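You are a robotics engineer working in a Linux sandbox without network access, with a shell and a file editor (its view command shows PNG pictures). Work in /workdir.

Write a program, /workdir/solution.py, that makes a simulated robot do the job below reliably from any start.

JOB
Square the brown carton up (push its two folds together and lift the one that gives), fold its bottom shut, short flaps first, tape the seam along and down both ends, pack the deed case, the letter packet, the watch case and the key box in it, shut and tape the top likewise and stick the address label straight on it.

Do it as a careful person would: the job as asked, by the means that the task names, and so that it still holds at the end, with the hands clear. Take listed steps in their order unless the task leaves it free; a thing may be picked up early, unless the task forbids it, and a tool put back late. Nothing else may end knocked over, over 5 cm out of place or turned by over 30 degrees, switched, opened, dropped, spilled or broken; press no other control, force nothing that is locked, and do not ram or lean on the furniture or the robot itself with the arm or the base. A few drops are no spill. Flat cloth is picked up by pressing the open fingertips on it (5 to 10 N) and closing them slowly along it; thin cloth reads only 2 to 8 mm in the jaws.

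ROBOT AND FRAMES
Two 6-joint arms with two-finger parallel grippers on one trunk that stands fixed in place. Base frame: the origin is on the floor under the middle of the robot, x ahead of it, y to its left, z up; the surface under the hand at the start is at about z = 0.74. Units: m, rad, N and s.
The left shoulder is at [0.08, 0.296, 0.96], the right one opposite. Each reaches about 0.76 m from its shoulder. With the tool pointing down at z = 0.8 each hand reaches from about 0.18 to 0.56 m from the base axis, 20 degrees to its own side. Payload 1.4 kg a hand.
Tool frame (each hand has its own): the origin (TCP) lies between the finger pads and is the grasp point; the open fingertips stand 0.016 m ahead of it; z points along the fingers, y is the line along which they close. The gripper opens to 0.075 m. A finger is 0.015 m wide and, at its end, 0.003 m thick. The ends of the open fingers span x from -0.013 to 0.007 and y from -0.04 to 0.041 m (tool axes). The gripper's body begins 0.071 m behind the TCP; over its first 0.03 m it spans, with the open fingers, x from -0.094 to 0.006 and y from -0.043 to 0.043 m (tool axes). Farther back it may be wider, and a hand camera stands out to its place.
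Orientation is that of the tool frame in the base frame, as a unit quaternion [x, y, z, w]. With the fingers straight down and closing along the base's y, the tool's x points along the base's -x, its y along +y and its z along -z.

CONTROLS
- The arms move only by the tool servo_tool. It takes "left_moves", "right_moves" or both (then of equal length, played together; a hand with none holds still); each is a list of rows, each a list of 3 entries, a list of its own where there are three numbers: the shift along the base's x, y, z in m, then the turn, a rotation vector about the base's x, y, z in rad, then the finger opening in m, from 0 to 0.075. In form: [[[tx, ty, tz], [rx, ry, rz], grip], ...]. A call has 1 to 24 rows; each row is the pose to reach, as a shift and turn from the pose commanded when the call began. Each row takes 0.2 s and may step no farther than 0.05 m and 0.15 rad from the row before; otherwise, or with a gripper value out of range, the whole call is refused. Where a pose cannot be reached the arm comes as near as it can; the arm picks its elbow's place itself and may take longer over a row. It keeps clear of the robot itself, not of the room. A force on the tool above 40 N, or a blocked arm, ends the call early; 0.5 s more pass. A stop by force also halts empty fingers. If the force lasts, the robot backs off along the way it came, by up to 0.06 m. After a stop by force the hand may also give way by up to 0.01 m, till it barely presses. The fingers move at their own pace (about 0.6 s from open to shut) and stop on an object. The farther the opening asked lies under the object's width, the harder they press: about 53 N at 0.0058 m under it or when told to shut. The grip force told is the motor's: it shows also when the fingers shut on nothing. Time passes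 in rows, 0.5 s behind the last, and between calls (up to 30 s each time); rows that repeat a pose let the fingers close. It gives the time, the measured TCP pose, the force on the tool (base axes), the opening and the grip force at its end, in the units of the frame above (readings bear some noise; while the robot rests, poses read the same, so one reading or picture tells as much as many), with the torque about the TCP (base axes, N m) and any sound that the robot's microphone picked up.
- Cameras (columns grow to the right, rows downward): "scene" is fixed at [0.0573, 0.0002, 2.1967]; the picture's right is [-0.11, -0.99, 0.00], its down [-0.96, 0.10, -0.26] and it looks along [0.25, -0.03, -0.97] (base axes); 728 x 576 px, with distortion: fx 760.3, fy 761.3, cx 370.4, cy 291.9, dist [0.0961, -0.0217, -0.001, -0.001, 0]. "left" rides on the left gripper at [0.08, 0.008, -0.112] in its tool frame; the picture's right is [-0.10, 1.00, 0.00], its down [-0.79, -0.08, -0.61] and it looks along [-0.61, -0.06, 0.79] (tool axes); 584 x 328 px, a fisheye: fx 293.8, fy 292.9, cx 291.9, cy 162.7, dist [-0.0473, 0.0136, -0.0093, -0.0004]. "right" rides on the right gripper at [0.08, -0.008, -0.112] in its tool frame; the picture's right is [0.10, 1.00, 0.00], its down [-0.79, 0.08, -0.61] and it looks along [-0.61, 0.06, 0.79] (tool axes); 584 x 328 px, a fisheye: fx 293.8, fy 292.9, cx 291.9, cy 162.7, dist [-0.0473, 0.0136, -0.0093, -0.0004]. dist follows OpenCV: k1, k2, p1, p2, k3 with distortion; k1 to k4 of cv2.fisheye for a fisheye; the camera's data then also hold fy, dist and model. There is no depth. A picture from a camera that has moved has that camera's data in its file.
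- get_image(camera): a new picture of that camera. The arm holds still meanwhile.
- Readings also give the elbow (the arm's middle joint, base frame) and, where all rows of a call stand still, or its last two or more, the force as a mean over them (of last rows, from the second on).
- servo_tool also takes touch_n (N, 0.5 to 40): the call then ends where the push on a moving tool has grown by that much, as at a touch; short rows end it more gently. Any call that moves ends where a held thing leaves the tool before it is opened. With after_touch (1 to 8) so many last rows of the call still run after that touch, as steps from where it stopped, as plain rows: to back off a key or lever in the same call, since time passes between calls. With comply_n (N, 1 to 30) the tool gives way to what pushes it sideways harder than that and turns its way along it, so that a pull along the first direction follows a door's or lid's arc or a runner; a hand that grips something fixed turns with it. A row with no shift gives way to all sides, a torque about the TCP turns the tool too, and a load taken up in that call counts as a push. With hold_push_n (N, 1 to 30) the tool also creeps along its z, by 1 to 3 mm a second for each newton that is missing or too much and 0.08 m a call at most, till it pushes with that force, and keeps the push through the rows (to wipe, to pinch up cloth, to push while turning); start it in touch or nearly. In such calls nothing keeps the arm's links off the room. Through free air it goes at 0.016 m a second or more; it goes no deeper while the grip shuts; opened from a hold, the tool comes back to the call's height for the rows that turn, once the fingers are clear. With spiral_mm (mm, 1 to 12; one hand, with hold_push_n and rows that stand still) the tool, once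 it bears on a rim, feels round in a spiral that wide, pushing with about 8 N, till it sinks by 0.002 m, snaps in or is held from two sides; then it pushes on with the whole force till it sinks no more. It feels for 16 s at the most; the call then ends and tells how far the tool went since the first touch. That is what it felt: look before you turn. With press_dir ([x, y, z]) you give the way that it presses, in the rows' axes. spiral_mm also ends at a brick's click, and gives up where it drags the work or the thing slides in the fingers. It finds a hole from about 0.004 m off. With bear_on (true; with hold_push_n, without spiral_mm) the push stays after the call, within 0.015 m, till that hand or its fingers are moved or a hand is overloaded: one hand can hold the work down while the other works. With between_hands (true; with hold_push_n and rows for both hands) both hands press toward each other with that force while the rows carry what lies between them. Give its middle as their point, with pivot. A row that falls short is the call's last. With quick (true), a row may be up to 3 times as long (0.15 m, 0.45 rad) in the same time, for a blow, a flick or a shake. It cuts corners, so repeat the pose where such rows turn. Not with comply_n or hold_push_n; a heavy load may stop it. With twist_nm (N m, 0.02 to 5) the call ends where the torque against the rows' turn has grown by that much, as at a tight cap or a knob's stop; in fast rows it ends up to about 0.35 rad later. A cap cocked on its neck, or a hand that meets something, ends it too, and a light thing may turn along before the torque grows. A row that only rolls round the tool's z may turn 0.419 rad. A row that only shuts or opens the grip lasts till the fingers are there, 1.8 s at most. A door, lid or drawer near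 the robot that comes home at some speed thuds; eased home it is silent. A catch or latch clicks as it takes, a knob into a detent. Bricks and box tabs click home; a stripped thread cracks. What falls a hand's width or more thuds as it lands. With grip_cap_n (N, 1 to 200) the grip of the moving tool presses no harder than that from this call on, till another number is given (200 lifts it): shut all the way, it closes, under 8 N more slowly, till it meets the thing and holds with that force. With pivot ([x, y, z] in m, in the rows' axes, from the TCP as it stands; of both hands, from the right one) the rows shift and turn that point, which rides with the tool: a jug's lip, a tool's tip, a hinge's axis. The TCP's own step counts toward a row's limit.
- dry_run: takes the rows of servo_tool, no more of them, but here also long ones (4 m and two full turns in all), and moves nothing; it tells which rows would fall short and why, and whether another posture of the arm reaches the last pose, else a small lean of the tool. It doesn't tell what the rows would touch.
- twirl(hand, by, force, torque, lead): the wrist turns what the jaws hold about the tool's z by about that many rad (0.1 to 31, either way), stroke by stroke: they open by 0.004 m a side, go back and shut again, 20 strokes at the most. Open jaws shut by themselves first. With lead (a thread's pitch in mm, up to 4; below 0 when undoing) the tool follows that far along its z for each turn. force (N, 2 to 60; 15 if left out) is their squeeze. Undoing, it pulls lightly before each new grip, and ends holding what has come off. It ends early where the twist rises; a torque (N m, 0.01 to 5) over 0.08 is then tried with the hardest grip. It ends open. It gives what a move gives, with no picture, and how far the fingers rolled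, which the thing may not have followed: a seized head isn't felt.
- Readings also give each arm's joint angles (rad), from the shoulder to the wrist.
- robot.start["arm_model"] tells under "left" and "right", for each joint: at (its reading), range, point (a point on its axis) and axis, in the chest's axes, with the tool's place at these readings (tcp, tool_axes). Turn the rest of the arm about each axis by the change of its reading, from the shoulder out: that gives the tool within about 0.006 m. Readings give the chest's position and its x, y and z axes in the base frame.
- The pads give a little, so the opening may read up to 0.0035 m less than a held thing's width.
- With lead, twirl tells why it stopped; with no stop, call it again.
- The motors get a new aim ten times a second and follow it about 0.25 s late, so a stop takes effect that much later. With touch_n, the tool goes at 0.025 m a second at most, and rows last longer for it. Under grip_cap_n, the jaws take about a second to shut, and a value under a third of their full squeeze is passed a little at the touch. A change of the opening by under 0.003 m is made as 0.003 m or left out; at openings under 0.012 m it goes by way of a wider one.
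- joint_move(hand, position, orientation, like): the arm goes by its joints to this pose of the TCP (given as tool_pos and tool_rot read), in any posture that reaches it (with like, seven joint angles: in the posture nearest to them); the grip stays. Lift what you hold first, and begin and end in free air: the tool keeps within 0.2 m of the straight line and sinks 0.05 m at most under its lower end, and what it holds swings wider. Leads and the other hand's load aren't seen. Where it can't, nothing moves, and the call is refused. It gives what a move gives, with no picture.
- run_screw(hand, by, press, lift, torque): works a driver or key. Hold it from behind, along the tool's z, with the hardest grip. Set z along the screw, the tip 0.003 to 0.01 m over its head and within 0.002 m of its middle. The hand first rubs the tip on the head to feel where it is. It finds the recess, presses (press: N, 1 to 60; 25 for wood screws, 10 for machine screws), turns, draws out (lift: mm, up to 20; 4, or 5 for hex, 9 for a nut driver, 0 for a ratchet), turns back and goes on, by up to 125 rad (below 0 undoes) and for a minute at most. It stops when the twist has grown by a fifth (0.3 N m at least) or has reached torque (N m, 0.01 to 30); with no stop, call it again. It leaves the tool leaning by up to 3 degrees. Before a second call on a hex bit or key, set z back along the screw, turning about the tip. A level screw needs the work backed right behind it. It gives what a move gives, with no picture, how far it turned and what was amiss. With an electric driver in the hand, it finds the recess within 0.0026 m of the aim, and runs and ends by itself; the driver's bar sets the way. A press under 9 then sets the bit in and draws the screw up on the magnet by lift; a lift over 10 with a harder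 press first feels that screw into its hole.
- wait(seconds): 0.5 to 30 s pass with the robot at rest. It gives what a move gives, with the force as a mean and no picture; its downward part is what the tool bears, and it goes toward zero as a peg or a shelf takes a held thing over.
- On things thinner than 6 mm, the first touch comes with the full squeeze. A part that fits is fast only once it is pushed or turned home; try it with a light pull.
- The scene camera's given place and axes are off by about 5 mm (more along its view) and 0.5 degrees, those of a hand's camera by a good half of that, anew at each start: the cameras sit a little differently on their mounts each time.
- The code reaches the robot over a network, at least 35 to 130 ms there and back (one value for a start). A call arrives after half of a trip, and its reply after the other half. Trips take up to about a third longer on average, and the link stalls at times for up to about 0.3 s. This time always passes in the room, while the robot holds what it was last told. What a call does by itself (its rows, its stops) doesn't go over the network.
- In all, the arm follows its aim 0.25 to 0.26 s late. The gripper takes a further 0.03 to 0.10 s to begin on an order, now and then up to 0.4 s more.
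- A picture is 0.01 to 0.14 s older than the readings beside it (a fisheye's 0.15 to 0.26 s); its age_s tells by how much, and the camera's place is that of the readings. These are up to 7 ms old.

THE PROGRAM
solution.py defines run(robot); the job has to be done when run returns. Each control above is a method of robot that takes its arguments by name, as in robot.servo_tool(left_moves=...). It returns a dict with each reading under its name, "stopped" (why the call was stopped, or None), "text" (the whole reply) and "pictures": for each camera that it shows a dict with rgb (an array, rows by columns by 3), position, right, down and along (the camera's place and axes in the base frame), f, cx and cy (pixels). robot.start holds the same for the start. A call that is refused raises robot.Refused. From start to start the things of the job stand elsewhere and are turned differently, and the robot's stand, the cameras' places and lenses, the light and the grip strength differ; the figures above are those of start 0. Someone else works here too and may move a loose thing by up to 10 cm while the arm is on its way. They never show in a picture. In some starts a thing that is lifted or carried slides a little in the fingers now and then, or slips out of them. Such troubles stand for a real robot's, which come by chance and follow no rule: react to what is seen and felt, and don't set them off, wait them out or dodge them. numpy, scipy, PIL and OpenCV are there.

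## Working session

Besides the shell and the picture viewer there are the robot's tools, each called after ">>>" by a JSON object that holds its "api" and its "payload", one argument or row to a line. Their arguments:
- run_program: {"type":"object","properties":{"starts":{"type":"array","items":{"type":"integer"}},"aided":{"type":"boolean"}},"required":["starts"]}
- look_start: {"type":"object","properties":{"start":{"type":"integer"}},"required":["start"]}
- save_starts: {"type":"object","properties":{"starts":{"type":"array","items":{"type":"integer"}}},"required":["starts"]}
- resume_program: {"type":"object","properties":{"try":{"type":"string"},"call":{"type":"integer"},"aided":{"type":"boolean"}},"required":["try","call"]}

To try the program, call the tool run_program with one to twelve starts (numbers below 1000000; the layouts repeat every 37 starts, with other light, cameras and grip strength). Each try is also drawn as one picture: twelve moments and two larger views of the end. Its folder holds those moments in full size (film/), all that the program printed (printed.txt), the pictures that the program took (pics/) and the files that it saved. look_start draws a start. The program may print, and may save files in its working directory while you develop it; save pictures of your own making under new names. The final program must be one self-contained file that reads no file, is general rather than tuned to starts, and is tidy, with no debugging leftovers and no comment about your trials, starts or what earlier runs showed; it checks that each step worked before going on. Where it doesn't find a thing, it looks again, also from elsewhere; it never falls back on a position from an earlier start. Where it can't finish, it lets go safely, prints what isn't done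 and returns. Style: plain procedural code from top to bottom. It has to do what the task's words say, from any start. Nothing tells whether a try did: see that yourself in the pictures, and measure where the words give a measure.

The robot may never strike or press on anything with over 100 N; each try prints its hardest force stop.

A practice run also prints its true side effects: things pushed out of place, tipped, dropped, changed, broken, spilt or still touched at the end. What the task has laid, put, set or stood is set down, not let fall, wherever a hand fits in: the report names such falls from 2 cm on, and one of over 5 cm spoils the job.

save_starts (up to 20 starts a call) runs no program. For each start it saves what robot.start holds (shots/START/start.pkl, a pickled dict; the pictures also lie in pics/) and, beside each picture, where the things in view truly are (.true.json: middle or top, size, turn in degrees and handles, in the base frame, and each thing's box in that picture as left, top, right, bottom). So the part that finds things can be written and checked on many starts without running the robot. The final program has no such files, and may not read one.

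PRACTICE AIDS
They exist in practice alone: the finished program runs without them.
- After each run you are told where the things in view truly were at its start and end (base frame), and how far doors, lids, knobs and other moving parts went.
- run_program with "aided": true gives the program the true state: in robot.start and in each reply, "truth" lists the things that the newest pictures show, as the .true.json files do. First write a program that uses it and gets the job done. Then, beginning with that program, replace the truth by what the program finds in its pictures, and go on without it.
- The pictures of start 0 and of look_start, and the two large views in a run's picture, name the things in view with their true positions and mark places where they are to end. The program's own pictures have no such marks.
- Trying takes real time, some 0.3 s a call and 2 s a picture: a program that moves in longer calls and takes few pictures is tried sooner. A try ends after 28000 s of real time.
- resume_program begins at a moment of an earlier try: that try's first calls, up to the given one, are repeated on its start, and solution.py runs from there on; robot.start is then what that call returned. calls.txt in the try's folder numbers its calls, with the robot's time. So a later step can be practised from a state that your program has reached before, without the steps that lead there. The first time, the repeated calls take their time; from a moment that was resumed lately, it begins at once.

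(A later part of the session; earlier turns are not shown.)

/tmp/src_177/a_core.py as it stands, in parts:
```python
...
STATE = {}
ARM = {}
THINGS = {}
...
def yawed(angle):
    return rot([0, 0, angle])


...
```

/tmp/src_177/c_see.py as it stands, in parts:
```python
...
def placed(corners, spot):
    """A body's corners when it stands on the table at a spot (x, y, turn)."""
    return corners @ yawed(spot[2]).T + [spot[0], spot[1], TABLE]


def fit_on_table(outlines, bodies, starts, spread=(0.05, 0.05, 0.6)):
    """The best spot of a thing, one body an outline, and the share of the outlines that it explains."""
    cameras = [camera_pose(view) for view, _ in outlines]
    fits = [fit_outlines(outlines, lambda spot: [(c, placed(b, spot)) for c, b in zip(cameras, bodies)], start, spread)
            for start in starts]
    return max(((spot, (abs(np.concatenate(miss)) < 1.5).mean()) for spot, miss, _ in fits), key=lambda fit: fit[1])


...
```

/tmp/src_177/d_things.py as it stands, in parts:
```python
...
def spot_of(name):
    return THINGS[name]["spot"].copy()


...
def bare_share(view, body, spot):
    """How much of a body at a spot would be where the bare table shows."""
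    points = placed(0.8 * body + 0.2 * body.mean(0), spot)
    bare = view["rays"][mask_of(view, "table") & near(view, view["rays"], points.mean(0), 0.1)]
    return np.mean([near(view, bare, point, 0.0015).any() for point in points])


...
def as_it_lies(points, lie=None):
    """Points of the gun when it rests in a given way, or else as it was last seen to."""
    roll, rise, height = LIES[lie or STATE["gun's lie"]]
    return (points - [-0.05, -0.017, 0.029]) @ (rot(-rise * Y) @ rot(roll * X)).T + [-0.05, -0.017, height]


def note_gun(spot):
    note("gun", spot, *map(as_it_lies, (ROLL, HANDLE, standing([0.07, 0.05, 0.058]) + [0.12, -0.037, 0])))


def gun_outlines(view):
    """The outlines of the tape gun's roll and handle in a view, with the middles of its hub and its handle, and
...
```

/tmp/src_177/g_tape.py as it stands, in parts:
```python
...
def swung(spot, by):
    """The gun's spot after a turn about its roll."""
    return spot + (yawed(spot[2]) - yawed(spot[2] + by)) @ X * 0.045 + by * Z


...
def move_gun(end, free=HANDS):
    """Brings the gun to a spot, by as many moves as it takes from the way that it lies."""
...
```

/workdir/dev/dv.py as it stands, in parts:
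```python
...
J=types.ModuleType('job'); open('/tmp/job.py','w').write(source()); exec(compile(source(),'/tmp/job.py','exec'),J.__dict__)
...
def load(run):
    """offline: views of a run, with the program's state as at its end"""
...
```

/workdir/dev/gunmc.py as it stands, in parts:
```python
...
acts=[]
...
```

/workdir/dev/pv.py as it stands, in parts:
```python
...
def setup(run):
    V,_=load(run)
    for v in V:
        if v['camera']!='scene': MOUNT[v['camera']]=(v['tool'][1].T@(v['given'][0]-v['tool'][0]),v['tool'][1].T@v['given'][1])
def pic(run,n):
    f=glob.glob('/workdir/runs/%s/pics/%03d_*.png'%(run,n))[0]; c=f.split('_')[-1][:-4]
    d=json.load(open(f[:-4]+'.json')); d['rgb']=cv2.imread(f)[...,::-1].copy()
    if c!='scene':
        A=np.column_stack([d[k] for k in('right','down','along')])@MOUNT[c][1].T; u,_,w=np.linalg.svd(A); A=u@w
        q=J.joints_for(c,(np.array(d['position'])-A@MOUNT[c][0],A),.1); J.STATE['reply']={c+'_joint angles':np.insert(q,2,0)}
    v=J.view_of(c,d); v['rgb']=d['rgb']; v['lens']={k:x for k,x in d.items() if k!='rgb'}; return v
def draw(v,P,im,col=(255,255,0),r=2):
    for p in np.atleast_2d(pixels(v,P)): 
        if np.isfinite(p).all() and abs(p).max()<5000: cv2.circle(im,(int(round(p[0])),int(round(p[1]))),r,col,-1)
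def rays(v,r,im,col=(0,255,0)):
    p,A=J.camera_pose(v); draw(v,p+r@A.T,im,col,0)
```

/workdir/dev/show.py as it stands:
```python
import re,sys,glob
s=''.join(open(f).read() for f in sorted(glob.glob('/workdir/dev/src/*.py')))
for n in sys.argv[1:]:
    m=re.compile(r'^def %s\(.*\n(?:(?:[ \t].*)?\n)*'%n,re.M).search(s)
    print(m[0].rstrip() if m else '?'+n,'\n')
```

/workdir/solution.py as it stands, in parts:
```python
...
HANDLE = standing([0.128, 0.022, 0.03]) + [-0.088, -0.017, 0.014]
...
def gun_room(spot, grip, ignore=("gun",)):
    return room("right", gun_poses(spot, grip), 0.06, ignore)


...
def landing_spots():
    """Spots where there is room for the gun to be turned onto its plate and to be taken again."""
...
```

```bash
cd /workdir && cat dev/pv.py | head -60; cat /tmp/g4.py; sed -n 1544,1566p solution.py; sed -n 1746,1784p solution.py; grep -n "is gone" solution.py; sed -n 668,690p runs/177_start243/calls.txt | cut -c1-160
```

```text
"""views from a standalone run's pictures, with the calibration of a harness run of that start"""
from dv import *
import json,cv2
MOUNT={}
def setup(run):
    V,_=load(run)
    for v in V:
        if v['camera']!='scene': MOUNT[v['camera']]=(v['tool'][1].T@(v['given'][0]-v['tool'][0]),v['tool'][1].T@v['given'][1])
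def pic(run,n):
    f=glob.glob('/workdir/runs/%s/pics/%03d_*.png'%(run,n))[0]; c=f.split('_')[-1][:-4]
    d=json.load(open(f[:-4]+'.json')); d['rgb']=cv2.imread(f)[...,::-1].copy()
    if c!='scene':
        A=np.column_stack([d[k] for k in('right','down','along')])@MOUNT[c][1].T; u,_,w=np.linalg.svd(A); A=u@w
        q=J.joints_for(c,(np.array(d['position'])-A@MOUNT[c][0],A),.1); J.STATE['reply']={c+'_joint angles':np.insert(q,2,0)}
    v=J.view_of(c,d); v['rgb']=d['rgb']; v['lens']={k:x for k,x in d.items() if k!='rgb'}; return v
def draw(v,P,im,col=(255,255,0),r=2):
    for p in np.atleast_2d(pixels(v,P)): 
        if np.isfinite(p).all() and abs(p).max()<5000: cv2.circle(im,(int(round(p[0])),int(round(p[1]))),r,col,-1)
def rays(v,r,im,col=(0,255,0)):
    p,A=J.camera_pose(v); draw(v,p+r@A.T,im,col,0)
import sys,types; sys.path.insert(0,'/workdir/dev')
from pv import *
import dv
setup('168_start196'); J.STATE['robot']=types.SimpleNamespace(last={}); J.STATE.setdefault('reply',{})
J.STATE['table'].clear(); [pic('176_start233',int(f.split('/')[-1][:3])) for f in sorted(glob.glob('/workdir/runs/176_start233/pics/*_right.png'))[:5]]
for f in sorted(glob.glob('/workdir/runs/176_start233/pics/3[3-6]*_right.png')):
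    n=int(f.split('/')[-1][:3]); v=pic('176_start233',n); print(n)
    for rays,starts in J.good_outlines(v,'deed case'):
        body=J.standing(np.array(J.GOODS['deed case'][0])); spot,share=J.fit_on_table([(v,rays)],[body],starts,(.02,.02,.6)); print('  ',spot,round(share,2),J.bare_share(v,body,spot),len(rays))
    c=v['colour']; print('  masks',[(k,int(J.mask_of(v,k).sum())) for k in('table','wine','red')], J.camera_pose(v)[0], v['lens']['position'])
    im=v['rgb'].copy(); im[J.mask_of(v,'wine')]=(0,255,255); IM=globals().get('IM',[])+[im]
cv2.imwrite('/workdir/v/a.png',np.vstack([np.hstack(IM[:2]),np.hstack(IM[2:4])])[...,::-1])
def gun_poses(spot, grip):
    """From where the hand's camera sees the lying gun, down to the grip."""
    pose = at_gun(spot, grip)
    return [shifted(pose, 0.12 * Z + 0.035 * (pose[1] + yawed(spot[2])) @ X), shifted(pose, 0.07 * Z), pose]


def take_gun(grip):
    """Picks the gun up."""
    flat = STATE["gun's lie"] == "flat"
    set_opening(["right"], 0.06 if flat else 0.07)
    travel({"right": gun_poses(spot_of("gun"), grip)[0]})
    expect("right", "gun")
    poses = gun_poses(spot_of("gun"), grip)
    move({"right": poses[1:]}, 0.02)
    set_opening(["right"], 0)
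    if not -0.006 < opening_of("right") - np.ptp(as_it_lies(HANDLE)[:, 1]) < (0.004 if flat else 0.018):
        raise Trouble("the gun's handle is not between the fingers")
    STATE["gun's last spot"] = THINGS.pop("gun")["spot"]
    STATE.setdefault("gun's home", STATE["gun's last spot"])
    carry_gun(grip)
    move({"right": [shifted(poses[2], 0.06 * Z)]}, 0.02)


def right_gun():
    """Takes the upturned gun by the end of its handle and turns it over its nose, or else gives it more room."""
    holds = [(1, 0.4), (1, 0), (0, 0.7)]
    free = [hold for hold in holds if gun_room(spot_of("gun"), gun_grip(*hold, -0.12)) > 0.005]
    choices = [(gun_grip(*hold, -0.12), righting(end, *hold), end)
               for hold, end in itertools.product(free, landing_spots())]
    choices = [choice for choice in choices if room("right", choice[1], 0.06, ["gun"]) > 0.01]
    if not choices:
        return nudge_gun([gun_grip(*hold, -0.12) for hold in holds[:2]])
    grip, poses, end = min(choices, key=lambda choice: turning_risk(choice[0], choice[1][0], choice[2]))
    take_gun(grip)
    travel({"right": shifted(poses[0], 0.04 * Z)}, 0.7)
    carry_nothing("right")
    move({"right": poses[:1]}, 0.008)
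    move({"right": poses[1:]}, 0.012, grip_cap_n=15)
    leave_gun(end, 0.1 * Z)


def lean_gun():
    """Leans the gun that stands on its edge over till it sinks onto its plate, or else gives it more room."""
    side = np.sign(LIES[STATE["gun's lie"]][0])
    lean, edge = rot(-0.8 * side * X), (0.021 * side - 0.017) * Y
    x, y, z = as_it_lies(HANDLE.mean(0))
    grips = [(np.array([x, y, np.clip(z, 0.024, 0.036)]), axes) for _, axes in CARRYING_GRIPS]
    free = [grip for grip in grips if gun_room(spot_of("gun"), grip) > -0.005]
    origin = edge - lean @ edge + [0, -0.075 * side, 0.004]
    choices = [(grip, on_gun(placed(origin, end), yawed(end[2]) @ lean, grip), end)
               for grip, end in itertools.product(free, landing_spots())]
    choices = [(grip, pose, end) for grip, pose, end in choices if room("right", [pose], 0.06, ["gun"]) > 0.02
               and reach_margin("right", shifted(pose, 0.02 * Z - 0.06 * pose[1] @ Z)) > 0]
    if not choices:
        return nudge_gun(grips)
    grip, pose, end = min(choices, key=lambda choice: turning_risk(*choice))
    take_gun(grip)
    travel({"right": shifted(pose, 0.05 * Z)}, 0.7)
    move({"right": [pose]}, 0.008)
    leave_gun(end, 0.02 * Z - 0.06 * pose[1] @ Z)


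995:        raise Trouble("the %s is gone" % name)
668 1077.2 s get_image
669 1079.1 s servo_tool
670 1082.3 s servo_tool
671 1086.8 s servo_tool
672 1089.6 s servo_tool
673 1089.7 s get_image
674 1091.2 s servo_tool
675 1091.3 s get_image
676 1096.2 s servo_tool
677 1097.3 s wait
678 1097.4 s get_image
679 1099.3 s servo_tool
680 1100.4 s wait
681 1100.5 s get_image
682 1102.3 s servo_tool
683 1103.4 s wait
684 1103.5 s get_image
685 1106.0 s servo_tool
686 1107.1 s wait
687 1107.2 s get_image
688 1109.3 s servo_tool
689 1114.8 s servo_tool
690 1115.9 s wait
```

```bash
cd /workdir && python3 dev/show.py blobs outline fit_on_table bare_share near; n=$(grep -n "is gone" solution.py | head -1 | cut -d: -f1); sed -n $((n-45)),$((n+12))p solution.py
```

```text
def blobs(view, mask, height, join=2, overhang=0.01):
    """The patches of a mask that lie over the table, largest first: (area, points at that height, mask)."""
    ground = on_level(view, view["rays"], height)
    mask = mask & (within_table(ground) > -overhang)
    area = abs(np.cross(np.gradient(ground, axis=0), np.gradient(ground, axis=1))[..., 2])
    count, labels = cv2.connectedComponents(grown(mask, join).astype(np.uint8))
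    areas = np.bincount(labels[mask], area[mask], count)
    patches = [(areas[i], mask & (labels == i)) for i in np.argsort(-areas)[:6] if i and areas[i] > 5e-5]
    return [(size, ground[patch], patch) for size, patch in patches] 

def outline(view, inside, outside=None, level=0.13, measure=None):
    """Rays along the border between two masks, placed between the pixels by the colour's change."""
    outside = mask_of(view, "table") if outside is None else outside
    measure = (np.hypot(view["colour"][..., 0], view["colour"][..., 1]) if measure is None else measure) - level
    border = grown(inside, 3) & grown(outside, 3)
    found = []
    for down, right in ((1, 0), (0, 1)):
        height, width = border.shape[0] - down, border.shape[1] - right
        a, b = measure[:height, :width], measure[down:, right:]
        at = border[:height, :width] & border[down:, right:] & (a * b < 0)
        share = (a[at] / (a[at] - b[at]))[:, None]
        found.append(view["rays"][:height, :width][at] * (1 - share) + view["rays"][down:, right:][at] * share)
    found = unit(np.vstack(found))
    return found[::len(found) // 500 + 1] 

def fit_on_table(outlines, bodies, starts, spread=(0.05, 0.05, 0.6)):
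    """The best spot of a thing, one body an outline, and the share of the outlines that it explains."""
    cameras = [camera_pose(view) for view, _ in outlines]
    fits = [fit_outlines(outlines, lambda spot: [(c, placed(b, spot)) for c, b in zip(cameras, bodies)], start, spread)
            for start in starts]
    return max(((spot, (abs(np.concatenate(miss)) < 1.5).mean()) for spot, miss, _ in fits), key=lambda fit: fit[1]) 

def bare_share(view, body, spot):
    """How much of a body at a spot would be where the bare table shows."""
    points = placed(0.8 * body + 0.2 * body.mean(0), spot)
    bare = view["rays"][mask_of(view, "table") & near(view, view["rays"], points.mean(0), 0.1)]
    return np.mean([near(view, bare, point, 0.0015).any() for point in points]) 

def near(view, rays, point, radius):
    """Which rays pass within a radius of a point."""
    place, axes = camera_pose(view)
    way = (point - place) @ axes
    return (np.linalg.norm(np.cross(rays, way), axis=-1) < radius) & (rays @ way > 0) 

    if not found:
        return False
    spot, (miss,), _ = fit_outlines([(view, found[0])], lambda spot: [(camera, placed(body + spot[3] * Z, spot))],
                                    [*found[1], 0], (0.02, 0.02, 0.2, 0.015 if view["camera"] in HANDS else 0.001))
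    if (abs(miss) < 1.5).mean() <= 0.6:
        return False
    note("feeder", spot[:3], standing(FEEDER) + 0.026 * X, body)
    return True


def find(name, view):
    return find_good(name, view) if name in GOODS else {"gun": find_gun, "feeder": find_label}[name](view)


def locate(name, free=HANDS):
    """Looks for a thing from above, then with the free hands out of the way, then through their cameras."""
    if STATE.pop("seen from close", None) == name:
        return
    if find(name, look("scene")):
        if not any(hidden_by(hand, ARM[hand]["aim"], placed(THINGS[name]["body"], spot_of(name))) for hand in free):
            return
    park(free)
    if find(name, look("scene")):
        return
    places = [(x, y * SIDE[hand]) for hand in free
              for x, y in ((0.3, 0.5), (0.45, 0.55), (0.65, 0.4), (0.65, 0.15), (0.35, 0.25))]
    if name in THINGS:
        places.sort(key=lambda place: -place[1] * spot_of(name)[1])
        places.insert(0, placed(-0.05 * X * (name == "gun"), spot_of(name))[:2])
    for x, y in places:
        hand, target = HANDS[int(y < 0)], np.array([x, y, TABLE])
        view = hand in free and look_from(hand, [(out, y, 1.07) for out in (0.8 * x, 0.4, 0.33)], target, raised=0.05)
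        if view and find(name, view):
            return
    raise Trouble("the %s is not to be found" % name)


def expect(hand, name):
    """Has a close look at a thing, notes it anew and makes sure that it has not been moved.
    What cannot be made out from here has to be found from above at the same spot once more."""
    pause()
    before, lie = spot_of(name), STATE["gun's lie"]
    close = find(name, look(hand))
    if not close and not find(name, look("scene")) and apart(STATE.pop("missed at", 0), before) > 0.01:
        STATE["missed at"] = before
        raise Trouble("the %s is gone" % name)
    spot = THINGS[name]["spot"]
    spot[2] = before[2] + wrap(spot[2] - before[2], 2 * np.pi if name == "gun" else np.pi)
    if apart(spot, before) > 0.025 or lie != STATE["gun's lie"]:
        STATE["seen from close"] = close and name
        raise Trouble("the %s has been moved" % name)


def find_table(view):
    ground = on_level(view, view["rays"][grown(mask_of(view, "table"), -3)], TABLE)
    ground = ground[within_table(ground) > 0, :2]
    STATE["table edges"] = np.percentile(ground, [0.2, 99.8], axis=0) + [[-0.008], [0.008]]
    corners = view["rays"][[0, 0, -1, -1], [0, -1, -1, 0]] @ camera_pose(view)[1].T
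```

```bash
cd /workdir && cat > /tmp/g5.py <<'EOF'
import sys,types; sys.path.insert(0,'/workdir/dev')
from pv import *
import dv
R='177_start243'
setup('168_start196'); J.STATE['robot']=types.SimpleNamespace(last={}); J.STATE.setdefault('reply',{})
J.STATE['table'].clear(); [pic(R,int(f.split('/')[-1][:3])) for f in sorted(glob.glob('/workdir/runs/%s/pics/*_right.png'%R))[:5]]
IM=[]
for n in (668,670,679,683,686,692,694,697,701,704,723,727):
    try: v=pic(R,n)
    except Exception as e: print(n,'err',repr(e)[:60]); continue
    J.STATE["gun's lie"]='on its back'
    found=J.gun_outlines(v); print(n,v['camera'], None if not found else ([len(r) for _,r in found[0]],found[1].round(3),found[2].round(3),found[3]))
    im=v['rgb'].copy()
    if found:
        outlines,hub,grip,hidden=found
        for _,r in outlines: rays(v,r,im)
        for lie in J.LIES:
            bodies=[J.as_it_lies(b,lie) for b in (J.ROLL,J.HANDLE)]; starts=[]
            for aside in (0,-.02,.02):
                middle=bodies[0].mean(0)+aside*J.Y
                turn=np.arctan2(*(hub-grip)[1::-1])-np.arctan2(*(middle-bodies[1].mean(0))[1::-1])
                starts.append(np.r_[(hub-J.yawed(turn)@middle)[:2],turn])
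            spot,share=J.fit_on_table(outlines,bodies,starts,(.02,.02,.2)); print('   ',lie,spot.round(3),round(share,2),J.bare_share(v,bodies[0],spot))
            if lie=='on its back': draw(v,J.placed(np.vstack(bodies),spot),im,r=1)
    IM.append(cv2.resize(im,(584,328)) if im.shape[1]==584 else im[100:428,144:728])
while len(IM)%3: IM.append(IM[0]*0)
cv2.imwrite('/workdir/v/a.png',np.vstack([np.hstack(IM[i:i+3]) for i in range(0,len(IM),3)])[...,::-1])
EOF
python3 /tmp/g5.py; ls runs/177_start243/pics | grep -v json | sed -n '/^66/,/^71/p' | tr '\n' ' '
```

```text
668 scene None
670 scene None
679 right ([224, 242], array([ 0.529, -0.37 ,  0.82 ]), array([ 0.616, -0.42 ,  0.785]), True)
    flat [ 0.531 -0.388  2.592] 0.22 0.4
    upturned [ 0.552 -0.4    2.585] 0.2 0.05
    on its belly [ 0.529 -0.395  2.683] 0.65 0.0
    on its back [ 0.533 -0.391  2.63 ] 0.55 0.0
    rolled back [ 0.552 -0.4    2.634] 0.46 0.125
683 right ([216, 176], array([ 0.5  , -0.342,  0.82 ]), array([ 0.604, -0.392,  0.785]), True)
    flat [ 0.541 -0.366  2.563] 0.23 0.3
    upturned [ 0.537 -0.4    2.97 ] 0.2 0.3
    on its belly [ 0.524 -0.383  2.831] 0.25 0.125
    on its back [ 0.532 -0.382  2.713] 0.49 0.0
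    rolled back [ 0.53  -0.379  2.784] 0.3 0.05
686 scene None
692 scene None
694 scene None
697 right ([118, 202], array([ 0.525, -0.359,  0.82 ]), array([ 0.602, -0.402,  0.785]), True)
    flat [ 0.535 -0.375  2.571] 0.36 0.325
    upturned [ 0.528 -0.408  2.915] 0.25 0.325
    on its belly [ 0.524 -0.373  2.627] 0.54 0.075
    on its back [ 0.527 -0.384  2.647] 0.78 0.0
    rolled back [ 0.527 -0.383  2.724] 0.72 0.0
701 right ([225, 209], array([ 0.5  , -0.344,  0.82 ]), array([ 0.605, -0.395,  0.785]), True)
    flat [ 0.539 -0.371  2.577] 0.24 0.325
    upturned [ 0.536 -0.401  2.977] 0.17 0.3
    on its belly [ 0.524 -0.385  2.828] 0.24 0.125
    on its back [ 0.533 -0.384  2.711] 0.48 0.0
    rolled back [ 0.53  -0.38   2.784] 0.31 0.075
704 scene None
723 right ([241, 227], array([ 0.53, -0.37,  0.82]), array([ 0.612, -0.417,  0.785]), True)
    flat [ 0.538 -0.393  2.591] 0.24 0.425
    upturned [ 0.549 -0.402  2.609] 0.19 0.1
    on its belly [ 0.529 -0.395  2.683] 0.66 0.0
    on its back [ 0.533 -0.391  2.629] 0.53 0.0
    rolled back [ 0.552 -0.4    2.633] 0.42 0.125
727 right ([224, 186], array([ 0.5  , -0.343,  0.82 ]), array([ 0.604, -0.393,  0.785]), True)
    flat [ 0.541 -0.366  2.567] 0.21 0.275
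    upturned [ 0.536 -0.4    2.967] 0.2 0.3
    on its belly [ 0.525 -0.385  2.833] 0.27 0.125
    on its back [ 0.533 -0.383  2.713] 0.47 0.0
    rolled back [ 0.531 -0.38   2.782] 0.29 0.075
668_scene.png 670_scene.png 673_right.png 676_right.png 679_right.png 683_right.png 685_right.png 686_scene.png 692_scene.png 694_scene.png 697_right.png 701_right.png 703_right.png 704_scene.png 709_scene.png 711_scene.png 
```

View /workdir/v/a.png

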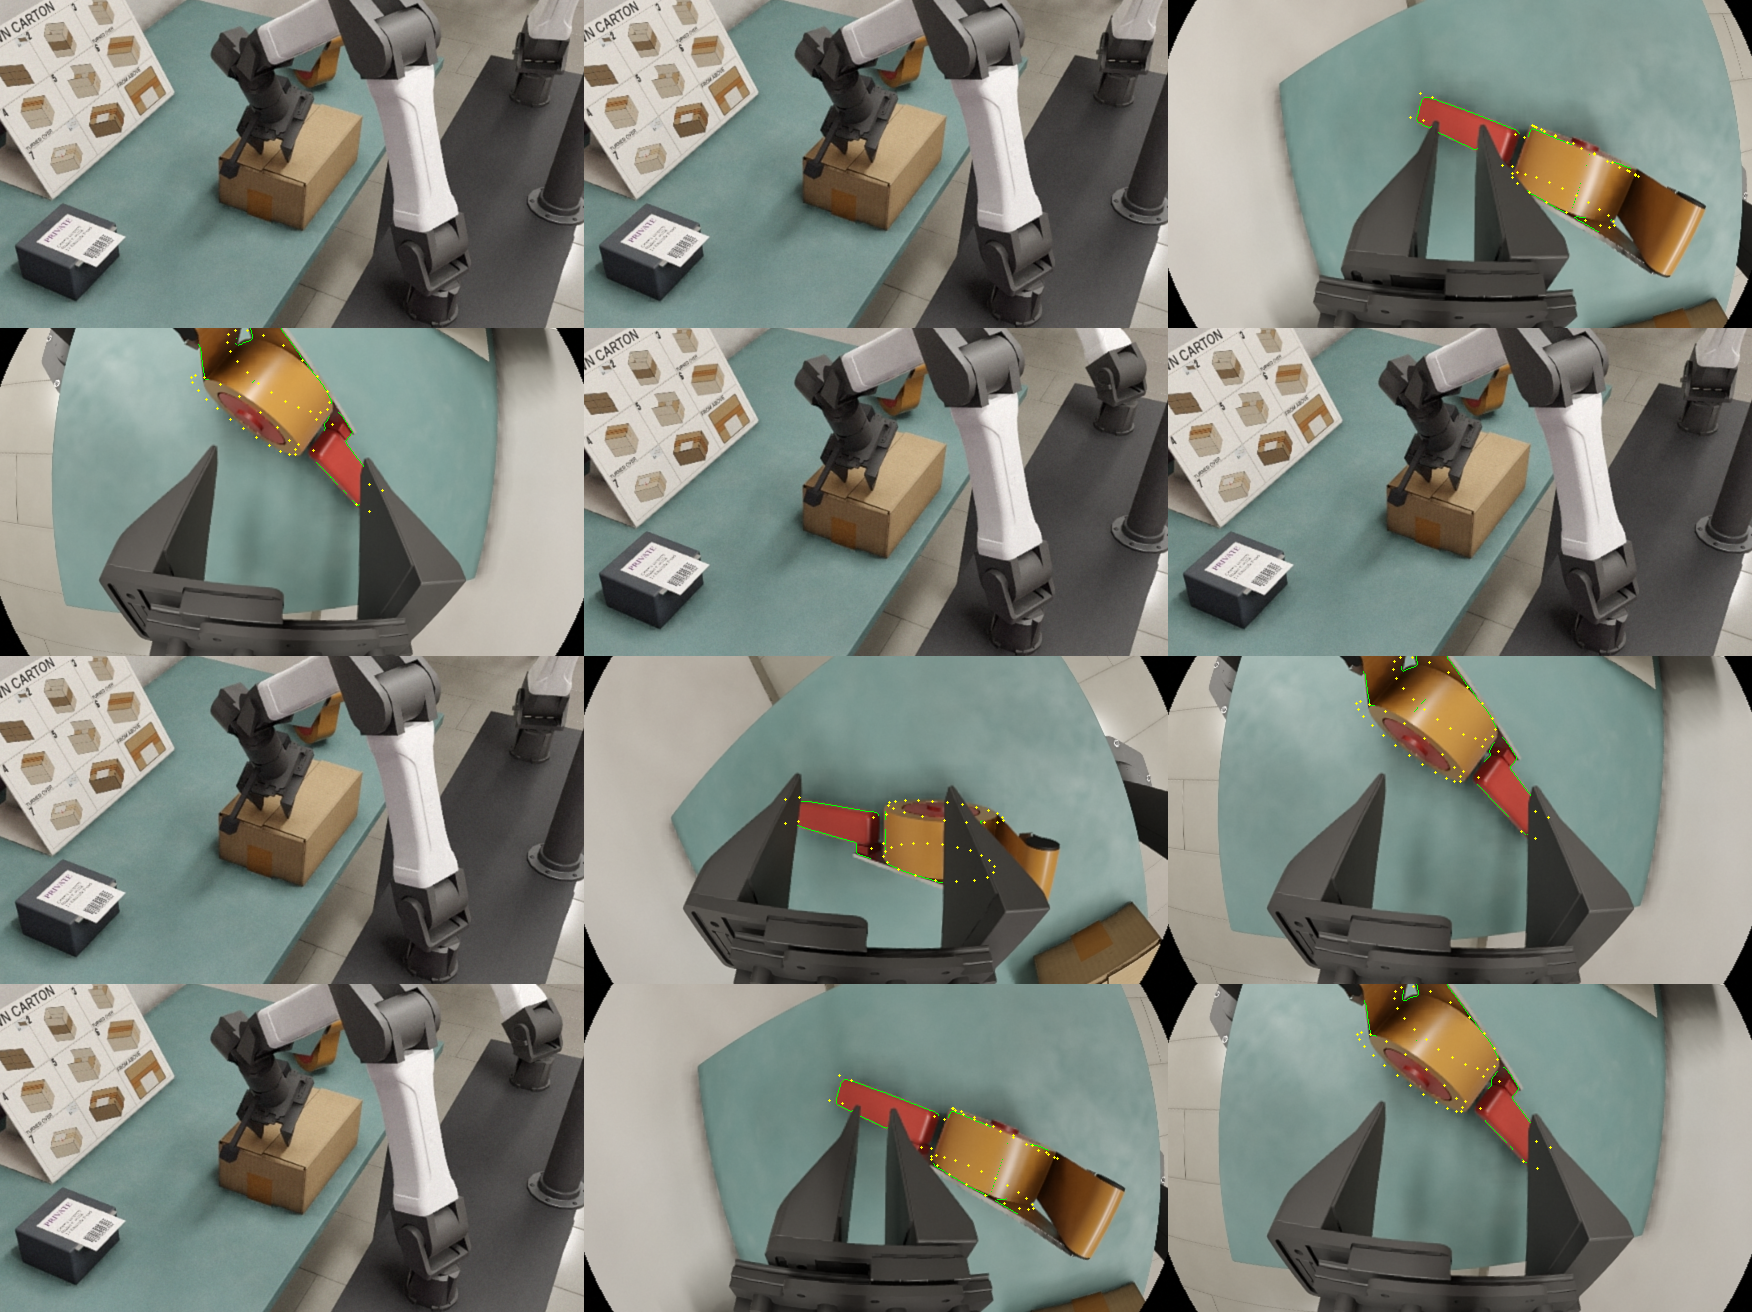

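```bash
cd /workdir; sed -n 1640,1745p solution.py; sed -n 1785,1830p solution.py; sed -n 655,676p runs/177_start243/calls.txt
```

```text
def lay_strip(top):
    """Lays a strip up the right end wall and along the seam. The left hand holds the flaps till the tape does."""
    move({"left": [astride_seam(top, -22 * Z)]})
    over_edge = [(-0.135, -0.008, 0, 4 * Y), (-0.137, 0.004, 0, 0 * Y), (-0.135, 0.026, 0.1, 0 * Z),
                 (-0.103, 0.026, 0.1, 0 * Z)]
    try:
        seam = roll(start_strip(top), over_edge + [(-0.103, 0.012, 0.1, push) for push in (-2 * Z, Y - 9 * Z)])
        STATE["tape heard"] = False
        seam = roll(seam, [(-0.012, 0.012, 0.1, Y - 9 * Z)])
        if not STATE["tape heard"]:
            raise Trouble("the tape does not run along the seam")
        move({"left": [astride_seam(top, 0 * Z, 0.015), astride_seam(top, 0 * Z, 0.04, 0.1)]}, 0.015)
        STATE["seam held"] = False
        park(["left"])
        roll(seam, [(0.105, 0.012, 0.1, Y - 9 * Z)])
    finally:
        pose = ARM["right"]["aim"]
        move({"right": [shifted(pose, 0.02 * Z - 0.003 * Y), shifted(pose, 0.05 * Z - 0.115 * Y)]}, 0.015)


def gun_room(spot, grip, ignore=("gun",)):
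    return room("right", gun_poses(spot, grip), 0.06, ignore)


def lay_gun_down():
    """Puts the gun back where it was taken from, if it is in the hand."""
    if ARM["right"]["weight"]:
        put_gun(STATE["gun's last spot"])


def carrying_choice(*spots):
    """The room that the best grip for carrying the gun leaves at some spots, and that grip."""
    return max(((min(0.02, *(gun_room(spot, grip) for spot in spots)), grip) for grip in CARRYING_GRIPS),
               key=lambda choice: choice[0])


def swung(spot, by):
    """The gun's spot after a turn about its roll."""
    return spot + (yawed(spot[2]) - yawed(spot[2] + by)) @ X * 0.045 + by * Z


def swing_gun(end):
    """Pushes the gun's handle round till it points as at a spot. Tells whether there was a way."""
    start = spot_of("gun")
    by = end[2] - start[2]

    def at(turn, gap, above):
        point = placed(np.array([-lever, np.sign(by) * gap - 0.017, above]), swung(start, turn))
        return tip_pose(point, yawed(heading_of("right", point)) @ rot(-tilt * Y) @ DOWN)

    for lever, tilt in itertools.product((0.115, 0.08), (0.2, 0.5, 0.8, -0.15)):
        pushing = [at(turn, 0.02, 0.022) for turn in np.linspace(0, by, 5)]
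        way = [at(0, 0.05, 0.08), at(0, 0.05, 0.022), *pushing, at(by, 0.035, 0.08)]
        safe = within_table(placed(-0.06 * by * Y, start)) > min(0.08, within_table(start))
        if safe and min(room("right", way[:2], 0, ()), room("right", way, 0, ["gun"])) > 0:
            drag({"right": way}, 0)
            return True
    return False


def nudge_gun(grips):
    """Swings or drags the gun toward a spot that leaves room for one of some grips. On its edge it is better
    drawn sideways, since lengthwise it only rocks on its roll."""
    def gain(end):
        free = min(0.015, max([-0.01] + [gun_room(end, grip) for grip in grips]),
                   clearance("gun", end, boxes_but("gun")) + 0.01)
        rocking = abs(np.sin(LIES[STATE["gun's lie"]][0]) * (end - start) @ yawed(start[2]) @ X)
        return free - 0.05 * gun_off(end, [0.45, -0.37, 1.2]) - 0.4 * rocking

    middle = placed(-0.04 * X, spot_of("gun"))
    set_opening(["right"], OPEN)
    if look_from("right", [(out, middle[1], 1.05) for out in (0.8 * middle[0], 0.4, 0.33)], middle, raised=0.1):
        expect("right", "gun")
    start = spot_of("gun")
    ends = [swung(start, by) for by in (-0.9, -0.5, 0.5, 0.9)]
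    ends += [start + length * yawed(heading) @ X for length in (0.05, 0.1) for heading in np.arange(12) * np.pi / 6]
    for end in sorted(ends, key=gain, reverse=True):
        if draw_to("right", "gun", end) if end[2] == start[2] else swing_gun(end):
            return
    raise Trouble("the gun lies out of reach")


def righting(spot, flipped, slant):
    """Poses in which the upturned gun is pressed on its nose and then swivels in the fingers down to a spot."""
    return [(placed(rot(up * Y) @ [0.011 * up - 0.274, 0, 0.029] + [0.154, -0.017, 0], spot),
             yawed(spot[2]) @ gun_grip(1 - flipped, np.interp(up, [0, 1.15], [0.6, 1.8 - slant]), 0)[1])
            for up in np.linspace(1.35, 0, 7)]


def landing_spots():
    """Spots where there is room for the gun to be turned onto its plate and to be taken again."""
    spots = np.array(list(itertools.product((0.45, 0.5, 0.55, 0.4), (-0.4, -0.35, -0.45, -0.3, -0.5),
                                            np.arange(-1.6, 1.7, 0.4))))
    return [spot for spot in spots if within_table(placed(ROLL, spot)).min() > 0.03
            and min(box_gap(placed(GUN_BALLS[:, :3], spot), GUN_BALLS[:, 3], box) for box in boxes_but("gun")) > 0.025
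            and carrying_choice(spot)[0] > 0.015]


def turning_risk(grip, pose, end):
    """Grows with how far the joints go from a grip on the lying gun to a pose, and toward the table's edges."""
    return (np.linalg.norm(joints_for("right", at_gun(spot_of("gun"), grip)) - joints_for("right", pose))
            - 15 * min(0.2, within_table(placed(ROLLER, end))))


def shift_gun(end):
    """Carries the flat gun to a spot or, failing that, to its stand, or else gives it more room."""
    for goal in (end, STATE["gun's stand"]):
        freedom, grip = carrying_choice(spot_of("gun"), goal)
        if freedom > -0.003:
            take_gun(grip)
            return put_gun(goal)
    nudge_gun([grip for grip in CARRYING_GRIPS if gun_room(STATE["gun's stand"], grip) > -0.003])


def gun_off(spot, other):
    off = spot - other
    return apart(np.r_[off[:2], wrap(off[2])], 0)


def move_gun(end, free=HANDS):
    """Brings the gun to a spot, by as many moves as it takes from the way that it lies."""
    for _ in range(7):
        lay_gun_down()
        park(free)
        locate("gun", free)
        if STATE["gun's lie"] == "upturned":
            right_gun()
        elif STATE["gun's lie"] != "flat":
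            lean_gun()
        elif gun_off(spot_of("gun"), end) > 0.025:
            shift_gun(end)
        else:
            return
    raise Trouble("the gun does not lie where it was put")


def hold_seam(height):
    locate_carton(tube(height))
    top = top_of(height)
    set_opening(["left"], 0.05)
    travel({"left": astride_seam(top, 0 * Z, 0.04, 0.1)})
    expect_carton()
    move({"left": [astride_seam(top, 0 * Z, 0.01), astride_seam(top, -10 * Z)]}, 0.01)
    STATE["seam held"] = True


def strip_lies(height):
    """Whether tape shows along the seam and on the right end wall."""
    def along_seam(camera):
        return share_of(look(camera), "tape", *top_of(height), (0.008, 0.09)) > 0.6
655 1059.6 s servo_tool
656 1059.7 s get_image
657 1061.2 s servo_tool
658 1061.3 s get_image
659 1066.0 s servo_tool
660 1067.1 s wait
661 1067.3 s get_image
662 1069.1 s servo_tool
663 1074.1 s servo_tool
664 1075.4 s wait
665 1075.5 s get_image
666 1076.6 s wait
667 1076.7 s get_image
668 1077.2 s get_image
669 1079.1 s servo_tool
670 1082.3 s servo_tool
671 1086.8 s servo_tool
672 1089.6 s servo_tool
673 1089.7 s get_image
674 1091.2 s servo_tool
675 1091.3 s get_image
676 1096.2 s servo_tool
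```

```bash
cd /workdir && cat dev/gunmc.py; ls dev | tr '\n' ' '
```

```text
"""kinematic check of move_gun from random landings"""
import sys,time; sys.path.insert(0,'/workdir/dev')
import types,glob,pickle,copy,numpy as np
np.set_printoptions(precision=3,suppress=True,linewidth=170)
J=types.ModuleType('job'); exec(''.join(open(f).read() for f in sorted(glob.glob('/workdir/dev/src/*.py'))),J.__dict__)
acts=[]
for n in('park','locate','travel','move','play','set_opening','expect','look_from'): setattr(J,n,lambda *a,**k:None)
J.opening_of=lambda h:np.ptp(J.as_it_lies(J.HANDLE)[:,1])
tg=J.take_gun; J.take_gun=lambda g:(acts.append(sys._getframe(1).f_code.co_name[:4]),tg(g))
def drag(ways,*a):
    f=sys._getframe(1); l=f.f_locals
    if 'by' in l:
        s=l['start']; p=J.placed(.045*J.X,s); e=np.r_[(p-J.yawed(s[2]+l['by'])@J.X*.045)[:2],s[2]+l['by']]; J.note_gun(e); acts.append('swing%+.1f'%l['by'])
    else:
        J.note_gun(l['end']) if l['name']=='gun' else J.note(l['name'],l['end'],J.THINGS[l['name']]['body']); acts.append('draw '+l['name'][:3])
J.drag=drag
rng=np.random.default_rng(int(sys.argv[2]) if sys.argv[2:] else 0); cks=sorted(glob.glob('/workdir/dev/ck/1[45]*_bottom.pkl')); bad=0; N=int(sys.argv[1]); lens=[]
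for i in range(N):
    ck=cks[rng.integers(len(cks))]; a,b,c,t=pickle.load(open(ck,'rb')); J.STATE.clear(); J.STATE.update(a); J.STATE["missed skews"]=[]; J.ARM.update(b); J.THINGS.clear(); J.THINGS.update(c)
    J.STATE["gun's lie"]=lie=str(rng.choice(list(J.LIES),p=eval(sys.argv[3]) if sys.argv[3:] else [.55,.25,.08,.1,.02]))
    while 1:
        s=np.array([rng.uniform(.28,.6),rng.uniform(-.58,-.2),rng.normal(.8,1.)]); J.note_gun(s)
        if J.within_table(J.placed(J.ROLL.mean(0),s))>.03 and J.clearance('gun',s,J.boxes_but('gun'))>-.006: break
    acts.clear()
    try: J.move_gun(J.STATE["gun's stand"],['right']); lens.append(len(acts))
    except J.Trouble as e:
        bad+=1; print(i,ck[16:23],lie,s,J.spot_of('gun'),str(e)[8:20],' '.join(acts).replace('draw gun','d'),[n[:4] for n,t in J.THINGS.items() if n!='gun' and J.clearance('gun',J.spot_of('gun'),t['boxes'])<.03])
print(bad,N,np.bincount(lens))
__pycache__ aim.py armgap.py at.py body.py calall.py calfit.py calglob.py calglob2.py calset.py caltry.py cam.py ck ck.py dv.py ed.py endck.py fake.py g_tape_with_left_camera.txt gmap.py goodall.py gunall.py gunfit.py gunik.py gunmc.py gunmc2.py gunpath.py gunpic.py kin.py laball.py labfit.py layouts.py lg.sh lib.py margins.py orient.py pic.py pl.sh plan.py plans.py pv.py reach.py seq_clamp.py sheet.py show.py solo.sh src t1.py t2.py t3.py t4.py t5.py t6.py tr_strip.py tr_tip.py vs.py w.sh ways.py whole.py world.py worlds.pkl wrapl.py 
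```

```bash
cd /workdir && python3 dev/show.py draw_to drag; sed -e '/^rng=/,$d' dev/gunmc.py > /tmp/g6.py; cat >> /tmp/g6.py <<'EOF'
d0=J.drag
def drag(ways,*a):
    l=sys._getframe(1).f_locals
    if 'by' in l:
        s=l['start']; e=J.swung(s,l['by']); J.note_gun(e); acts.append('swing%+.1f'%l['by'])
    else:
        acts.append('draw %s'%(l['end']-J.spot_of('gun'))); J.note_gun(l['end'])
J.drag=drag
cks=sorted(glob.glob('/workdir/dev/ck/1[45]*_bottom.pkl'))
same=[c for c in cks if int(c.split('start')[-1].split('_')[0] if 'start' in c else c.split('_')[1])%37==243%37]; print(same, cks[:2])
for ck in (same+cks)[:3]:
  for lie,s in (('on its belly',[.529,-.395,2.683]),('on its back',[.533,-.384,2.7])):
    a,b,c,t=pickle.load(open(ck,'rb')); J.STATE.clear(); J.STATE.update(a); J.STATE["missed skews"]=[]; J.ARM.update(b); J.THINGS.clear(); J.THINGS.update(c); J.THINGS.pop('deed case',0)
    J.STATE["gun's lie"]=lie; J.note_gun(np.array(s)); acts.clear()
    try: J.move_gun(J.STATE["gun's stand"],['right'])
    except J.Trouble as e: acts.append(str(e))
    print(ck[16:],lie,acts)
EOF
timeout 200 python3 /tmp/g6.py
```

```text
def draw_to(hand, name, end):
    """Drags a loose thing to a spot with the fingertips on its top. Tells whether there was a way."""
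    spot, body = spot_of(name), THINGS[name]["body"]
    if within_table(end) < 0.045 or clearance(name, end, boxes_but(name)) < 0.012:
        return False
    for tilt, roll in [posture for posture in DRAWING_POSTURES if end[2] == spot[2] or not posture[1]]:
        way = dragging(hand, spot, end, np.r_[body.mean(0)[:2], body[:, 2].max()], tilt, roll)
        if room(hand, way, 0.015, [name]) > 0.005:
            drag({hand: way}, 0 if roll else 0.015)
            return True
    return False 

def drag(ways, opening=0.03):
    set_opening(ways, opening)
    travel({hand: way[0] for hand, way in ways.items()})
    move(ways, 0.012, 0.08) 

['/workdir/dev/ck/144_132_bottom.pkl'] ['/workdir/dev/ck/144_131_bottom.pkl', '/workdir/dev/ck/144_132_bottom.pkl']
144_132_bottom.pkl on its belly ['lean', 'draw [-0.05   0.087  0.   ]', 'shif']
144_132_bottom.pkl on its back ['lean', 'shif']
144_131_bottom.pkl on its belly ['lean', 'draw [-0.05   0.087  0.   ]', 'shif']
144_131_bottom.pkl on its back ['lean', 'shif']
144_132_bottom.pkl on its belly ['lean', 'draw [-0.05   0.087  0.   ]', 'shif']
144_132_bottom.pkl on its back ['lean', 'shif']
```

```bash
cd /workdir && ls dev/ck | grep -E "_(21|58|95|132|169|206)_" | tr '\n' ' '; python3 dev/show.py room boxes_but within_table dragging look_from; grep -n -A2 "^CARRYING_GRIPS\|^DRAWING_POSTURES" solution.py; sed -n 1516,1525p solution.py; sed -e '/^for ck in/,$d' /tmp/g6.py > /tmp/g7.py; cat >> /tmp/g7.py <<'EOF'
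for ck in sorted(glob.glob('/workdir/dev/ck/144_132_*.pkl')):
  for lie,s in (('on its belly',[.529,-.395,2.683]),('on its back',[.533,-.384,2.7])):
    a,b,c,t=pickle.load(open(ck,'rb')); J.STATE.clear(); J.STATE.update(a); J.STATE["missed skews"]=[]; J.ARM.update(b); J.THINGS.clear(); J.THINGS.update(c); J.THINGS.pop('deed case',0)
    J.STATE["gun's lie"]=lie; J.note_gun(np.array(s))
    x,y,z=J.as_it_lies(J.HANDLE.mean(0)); grips=[(np.array([x,y,np.clip(z,.024,.036)]),ax) for _,ax in J.CARRYING_GRIPS]
    print(ck[16:],lie,np.array([J.gun_room(J.spot_of('gun'),g) for g in grips]),len(J.landing_spots()),list(J.THINGS),J.STATE['table edges'].ravel())
EOF
timeout 200 python3 /tmp/g7.py
```

```text
144_132_bottom.pkl 144_132_bottom.txt 144_132_look_round.pkl 144_132_look_round.txt 144_132_make_room.pkl 144_132_make_room.txt 144_132_square_up.pkl 144_132_square_up.txt 144_132_tape1.pkl 144_132_tape1.txt 144_132_turn_over.pkl 144_132_turn_over.txt def room(hand, poses, opening, ignore=("carton",)):
    """How freely the arm takes some poses: the least of its gaps and of its joints' margins."""
    least = min(0.12 * reach_margin(hand, pose) for pose in poses)
    if least < 0.005:
        return least - 0.1
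    for pose in poses:
        found = gaps(hand, pose, None, ignore, opening)
        least = min(least, found[1:].min(), 3 * found[0] + 0.025)
    return least 

def boxes_but(*names):
    return [box for name, thing in THINGS.items() if name not in names for box in thing["boxes"]] 

def within_table(points):
    """How far points lie inside the table's edges."""
    low, high = STATE["table edges"]
    return np.minimum(points[..., :2] - low, high - points[..., :2]).min(-1) 

def dragging(hand, start, end, point, tilt, roll=0.0):
    """Poses in which the fingertips press on a point of a thing and draw it from one spot to another."""
    middle, way = placed(point, (start + end) / 2), placed(point, end) - placed(point, start)
    heading = heading_of(hand, middle) - (start[2] + end[2]) / 2

    def at(spot, above, push=(0, 0, 0)):
        tip = placed(point + (above + 0.007 * np.sin(tilt)) * Z, spot)
        return tip_pose(tip, yawed(spot[2] + heading) @ rot([0, -tilt, 0]) @ DOWN @ yawed(roll), push)

    pull = 2 * way / (np.linalg.norm(way) + 0.01) - 6 * Z
    return ([at(start, 0.05), at(start, 0.004), at(start, 0, -6 * Z)]
            + [at(spot, 0, pull) for spot in np.linspace(start, end, 4)]
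            + [at(end, 0, -6 * Z), at(end, 0.004), at(end, 0.05)]) 

def look_from(hand, eyes, target, **options):
    pose = viewing_pose(hand, eyes, np.asarray(target, float), **options)
    if pose is None:
        return None
    travel({hand: pose})
    pause()
    return look(hand) 

1522:CARRYING_GRIPS = [gun_grip(flipped, slant, 0.035 * slant - 0.065)
1523-                  for flipped, slant in ((0, 0.4), (0, 0.2), (0, 0), (0, 0.6), (1, 0.2), (1, -0.1), (1, -0.4))]
1524-
--
1882:DRAWING_POSTURES = [*itertools.product((0.2, 0.45, 0.6, 0.67), (0, 1.3, -1.3, 1.9, -1.9)),
1883-                    (0.85, 1.9), (0.85, -1.9), (1.0, 1.57), (1.0, -1.57)]
1884-
def gun_grip(flipped, slant, along):
    """The tool's pose on the handle, in the gun's axes."""
    return np.array([along, -0.017, 0.029]), rot([0, -slant, 0]) @ yawed(np.pi * flipped) @ DOWN


TAPING_GRIP = (1, 0.2, -0.038)
CARRYING_GRIPS = [gun_grip(flipped, slant, 0.035 * slant - 0.065)
                  for flipped, slant in ((0, 0.4), (0, 0.2), (0, 0), (0, 0.6), (1, 0.2), (1, -0.1), (1, -0.4))]


['/workdir/dev/ck/144_132_bottom.pkl'] ['/workdir/dev/ck/144_131_bottom.pkl', '/workdir/dev/ck/144_132_bottom.pkl']
144_132_bottom.pkl on its belly [-0.22  -0.22  -0.22  -0.22  -0.22  -0.22   0.027] 154 ['poster', 'carton', 'letter packet', 'watch case', 'key box', 'feeder', 'gun'] [ 0.294 -0.595  0.983  0.696]
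144_132_bottom.pkl on its back [-0.22  -0.22  -0.22  -0.22  -0.22  -0.22   0.017] 154 ['poster', 'carton', 'letter packet', 'watch case', 'key box', 'feeder', 'gun'] [ 0.294 -0.595  0.983  0.696]
144_132_look_round.pkl on its belly [-0.22  -0.22  -0.22  -0.22  -0.22  -0.22   0.027] 149 ['poster', 'carton', 'letter packet', 'watch case', 'key box', 'gun', 'feeder'] [ 0.294 -0.595  0.983  0.696]
144_132_look_round.pkl on its back [-0.22  -0.22  -0.22  -0.22  -0.22  -0.22   0.017] 149 ['poster', 'carton', 'letter packet', 'watch case', 'key box', 'gun', 'feeder'] [ 0.294 -0.595  0.983  0.696]
144_132_make_room.pkl on its belly [-0.22  -0.22  -0.22  -0.22  -0.22  -0.22   0.027] 149 ['poster', 'carton', 'letter packet', 'watch case', 'key box', 'feeder', 'gun'] [ 0.294 -0.595  0.983  0.696]
144_132_make_room.pkl on its back [-0.22  -0.22  -0.22  -0.22  -0.22  -0.22   0.017] 149 ['poster', 'carton', 'letter packet', 'watch case', 'key box', 'feeder', 'gun'] [ 0.294 -0.595  0.983  0.696]
144_132_square_up.pkl on its belly [-0.22  -0.22  -0.22  -0.22  -0.22  -0.22   0.027] 154 ['poster', 'carton', 'letter packet', 'watch case', 'key box', 'feeder', 'gun'] [ 0.294 -0.595  0.983  0.696]
144_132_square_up.pkl on its back [-0.22  -0.22  -0.22  -0.22  -0.22  -0.22   0.017] 154 ['poster', 'carton', 'letter packet', 'watch case', 'key box', 'feeder', 'gun'] [ 0.294 -0.595  0.983  0.696]
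144_132_tape1.pkl on its belly [-0.22  -0.22  -0.22  -0.22  -0.22  -0.22   0.027] 154 ['poster', 'carton', 'letter packet', 'watch case', 'key box', 'feeder', 'gun'] [ 0.294 -0.595  0.983  0.696]
144_132_tape1.pkl on its back [-0.22  -0.22  -0.22  -0.22  -0.22  -0.22   0.017] 154 ['poster', 'carton', 'letter packet', 'watch case', 'key box', 'feeder', 'gun'] [ 0.294 -0.595  0.983  0.696]
144_132_turn_over.pkl on its belly [-0.22  -0.22  -0.22  -0.22  -0.22  -0.22   0.027] 154 ['poster', 'carton', 'letter packet', 'watch case', 'key box', 'feeder', 'gun'] [ 0.294 -0.595  0.983  0.696]
144_132_turn_over.pkl on its back [-0.22  -0.22  -0.22  -0.22  -0.22  -0.22   0.017] 154 ['poster', 'carton', 'letter packet', 'watch case', 'key box', 'feeder', 'gun'] [ 0.294 -0.595  0.983  0.696]
```

```bash
cd /workdir && sed -e '/^for ck in/,$d' /tmp/g6.py > /tmp/g8.py; cat >> /tmp/g8.py <<'EOF'
ck='/workdir/dev/ck/144_132_turn_over.pkl'
for lie in ('on its belly','on its back'):
  for s in ([.529,-.395,2.5],[.529,-.395,2.6],[.54,-.395,2.65],[.55,-.4,2.7],[.529,-.395,2.8],[.529,-.395,2.9],[.529,-.395,2.2]):
    a,b,c,t=pickle.load(open(ck,'rb')); J.STATE.clear(); J.STATE.update(a); J.STATE["missed skews"]=[]; J.ARM.update(b); J.THINGS.clear(); J.THINGS.update(c); J.THINGS.pop('deed case',0)
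    J.STATE["gun's lie"]=lie; J.note_gun(np.array(s)); acts.clear(); body=J.THINGS['gun']['body']
    try: J.move_gun(J.STATE["gun's stand"],['right'])
    except J.Trouble as e: acts.append(str(e))
    print(lie,s,acts)
  print(body.mean(0),body.max(0),J.as_it_lies(J.ROLL,lie).mean(0),J.as_it_lies(J.ROLL,lie).max(0), J.as_it_lies(J.HANDLE,lie))
EOF
timeout 200 python3 /tmp/g8.py; python3 dev/at.py 177_start243 1115 1395 6 0.4 right >/dev/null
```

```text
['/workdir/dev/ck/144_132_bottom.pkl'] ['/workdir/dev/ck/144_131_bottom.pkl', '/workdir/dev/ck/144_132_bottom.pkl']
on its belly [0.529, -0.395, 2.5] ['lean', 'draw [-0.05   0.087  0.   ]', 'shif']
on its belly [0.529, -0.395, 2.6] ['lean', 'draw [-0.05   0.087  0.   ]', 'shif']
on its belly [0.54, -0.395, 2.65] ['draw [-0.025 -0.043  0.   ]', 'lean', 'draw [-0.05   0.087  0.   ]', 'shif']
on its belly [0.55, -0.4, 2.7] ['draw [-0.05  -0.087  0.   ]', 'lean', 'draw [-0.05   0.087  0.   ]', 'shif']
on its belly [0.529, -0.395, 2.8] ['lean', 'draw [-0.05   0.087  0.   ]', 'shif']
on its belly [0.529, -0.395, 2.9] ['lean', 'draw [-0.05   0.087  0.   ]', 'shif']
on its belly [0.529, -0.395, 2.2] ['lean', 'draw [-0.05   0.087  0.   ]', 'shif']
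[ 0.03  -0.021  0.056] [0.085 0.004 0.111] [ 0.03  -0.021  0.056] [0.085 0.004 0.111] [[-0.15  -0.002  0.001]
 [-0.15  -0.032  0.001]
 [-0.153 -0.002  0.023]
 [-0.153 -0.032  0.023]
 [-0.023 -0.002  0.015]
 [-0.023 -0.032  0.015]
 [-0.025 -0.002  0.037]
 [-0.025 -0.032  0.037]]
on its back [0.529, -0.395, 2.5] ['lean', 'shif']
on its back [0.529, -0.395, 2.6] ['lean', 'shif']
on its back [0.54, -0.395, 2.65] ['draw [-0.025 -0.043  0.   ]', 'lean', 'shif']
on its back [0.55, -0.4, 2.7] ['draw [-0.05  -0.087  0.   ]', 'lean', 'shif']
on its back [0.529, -0.395, 2.8] ['lean', 'shif']
on its back [0.529, -0.395, 2.9] ['lean', 'shif']
on its back [0.529, -0.395, 2.2] ['lean', 'shif']
[ 0.036 -0.014  0.056] [0.091 0.011 0.111] [ 0.036 -0.014  0.056] [0.091 0.011 0.111] [[-0.151 -0.032  0.034]
 [-0.151 -0.002  0.034]
 [-0.144 -0.032  0.013]
 [-0.144 -0.002  0.013]
 [-0.028 -0.032  0.072]
 [-0.028 -0.002  0.072]
 [-0.022 -0.032  0.051]
 [-0.022 -0.002  0.051]]
```

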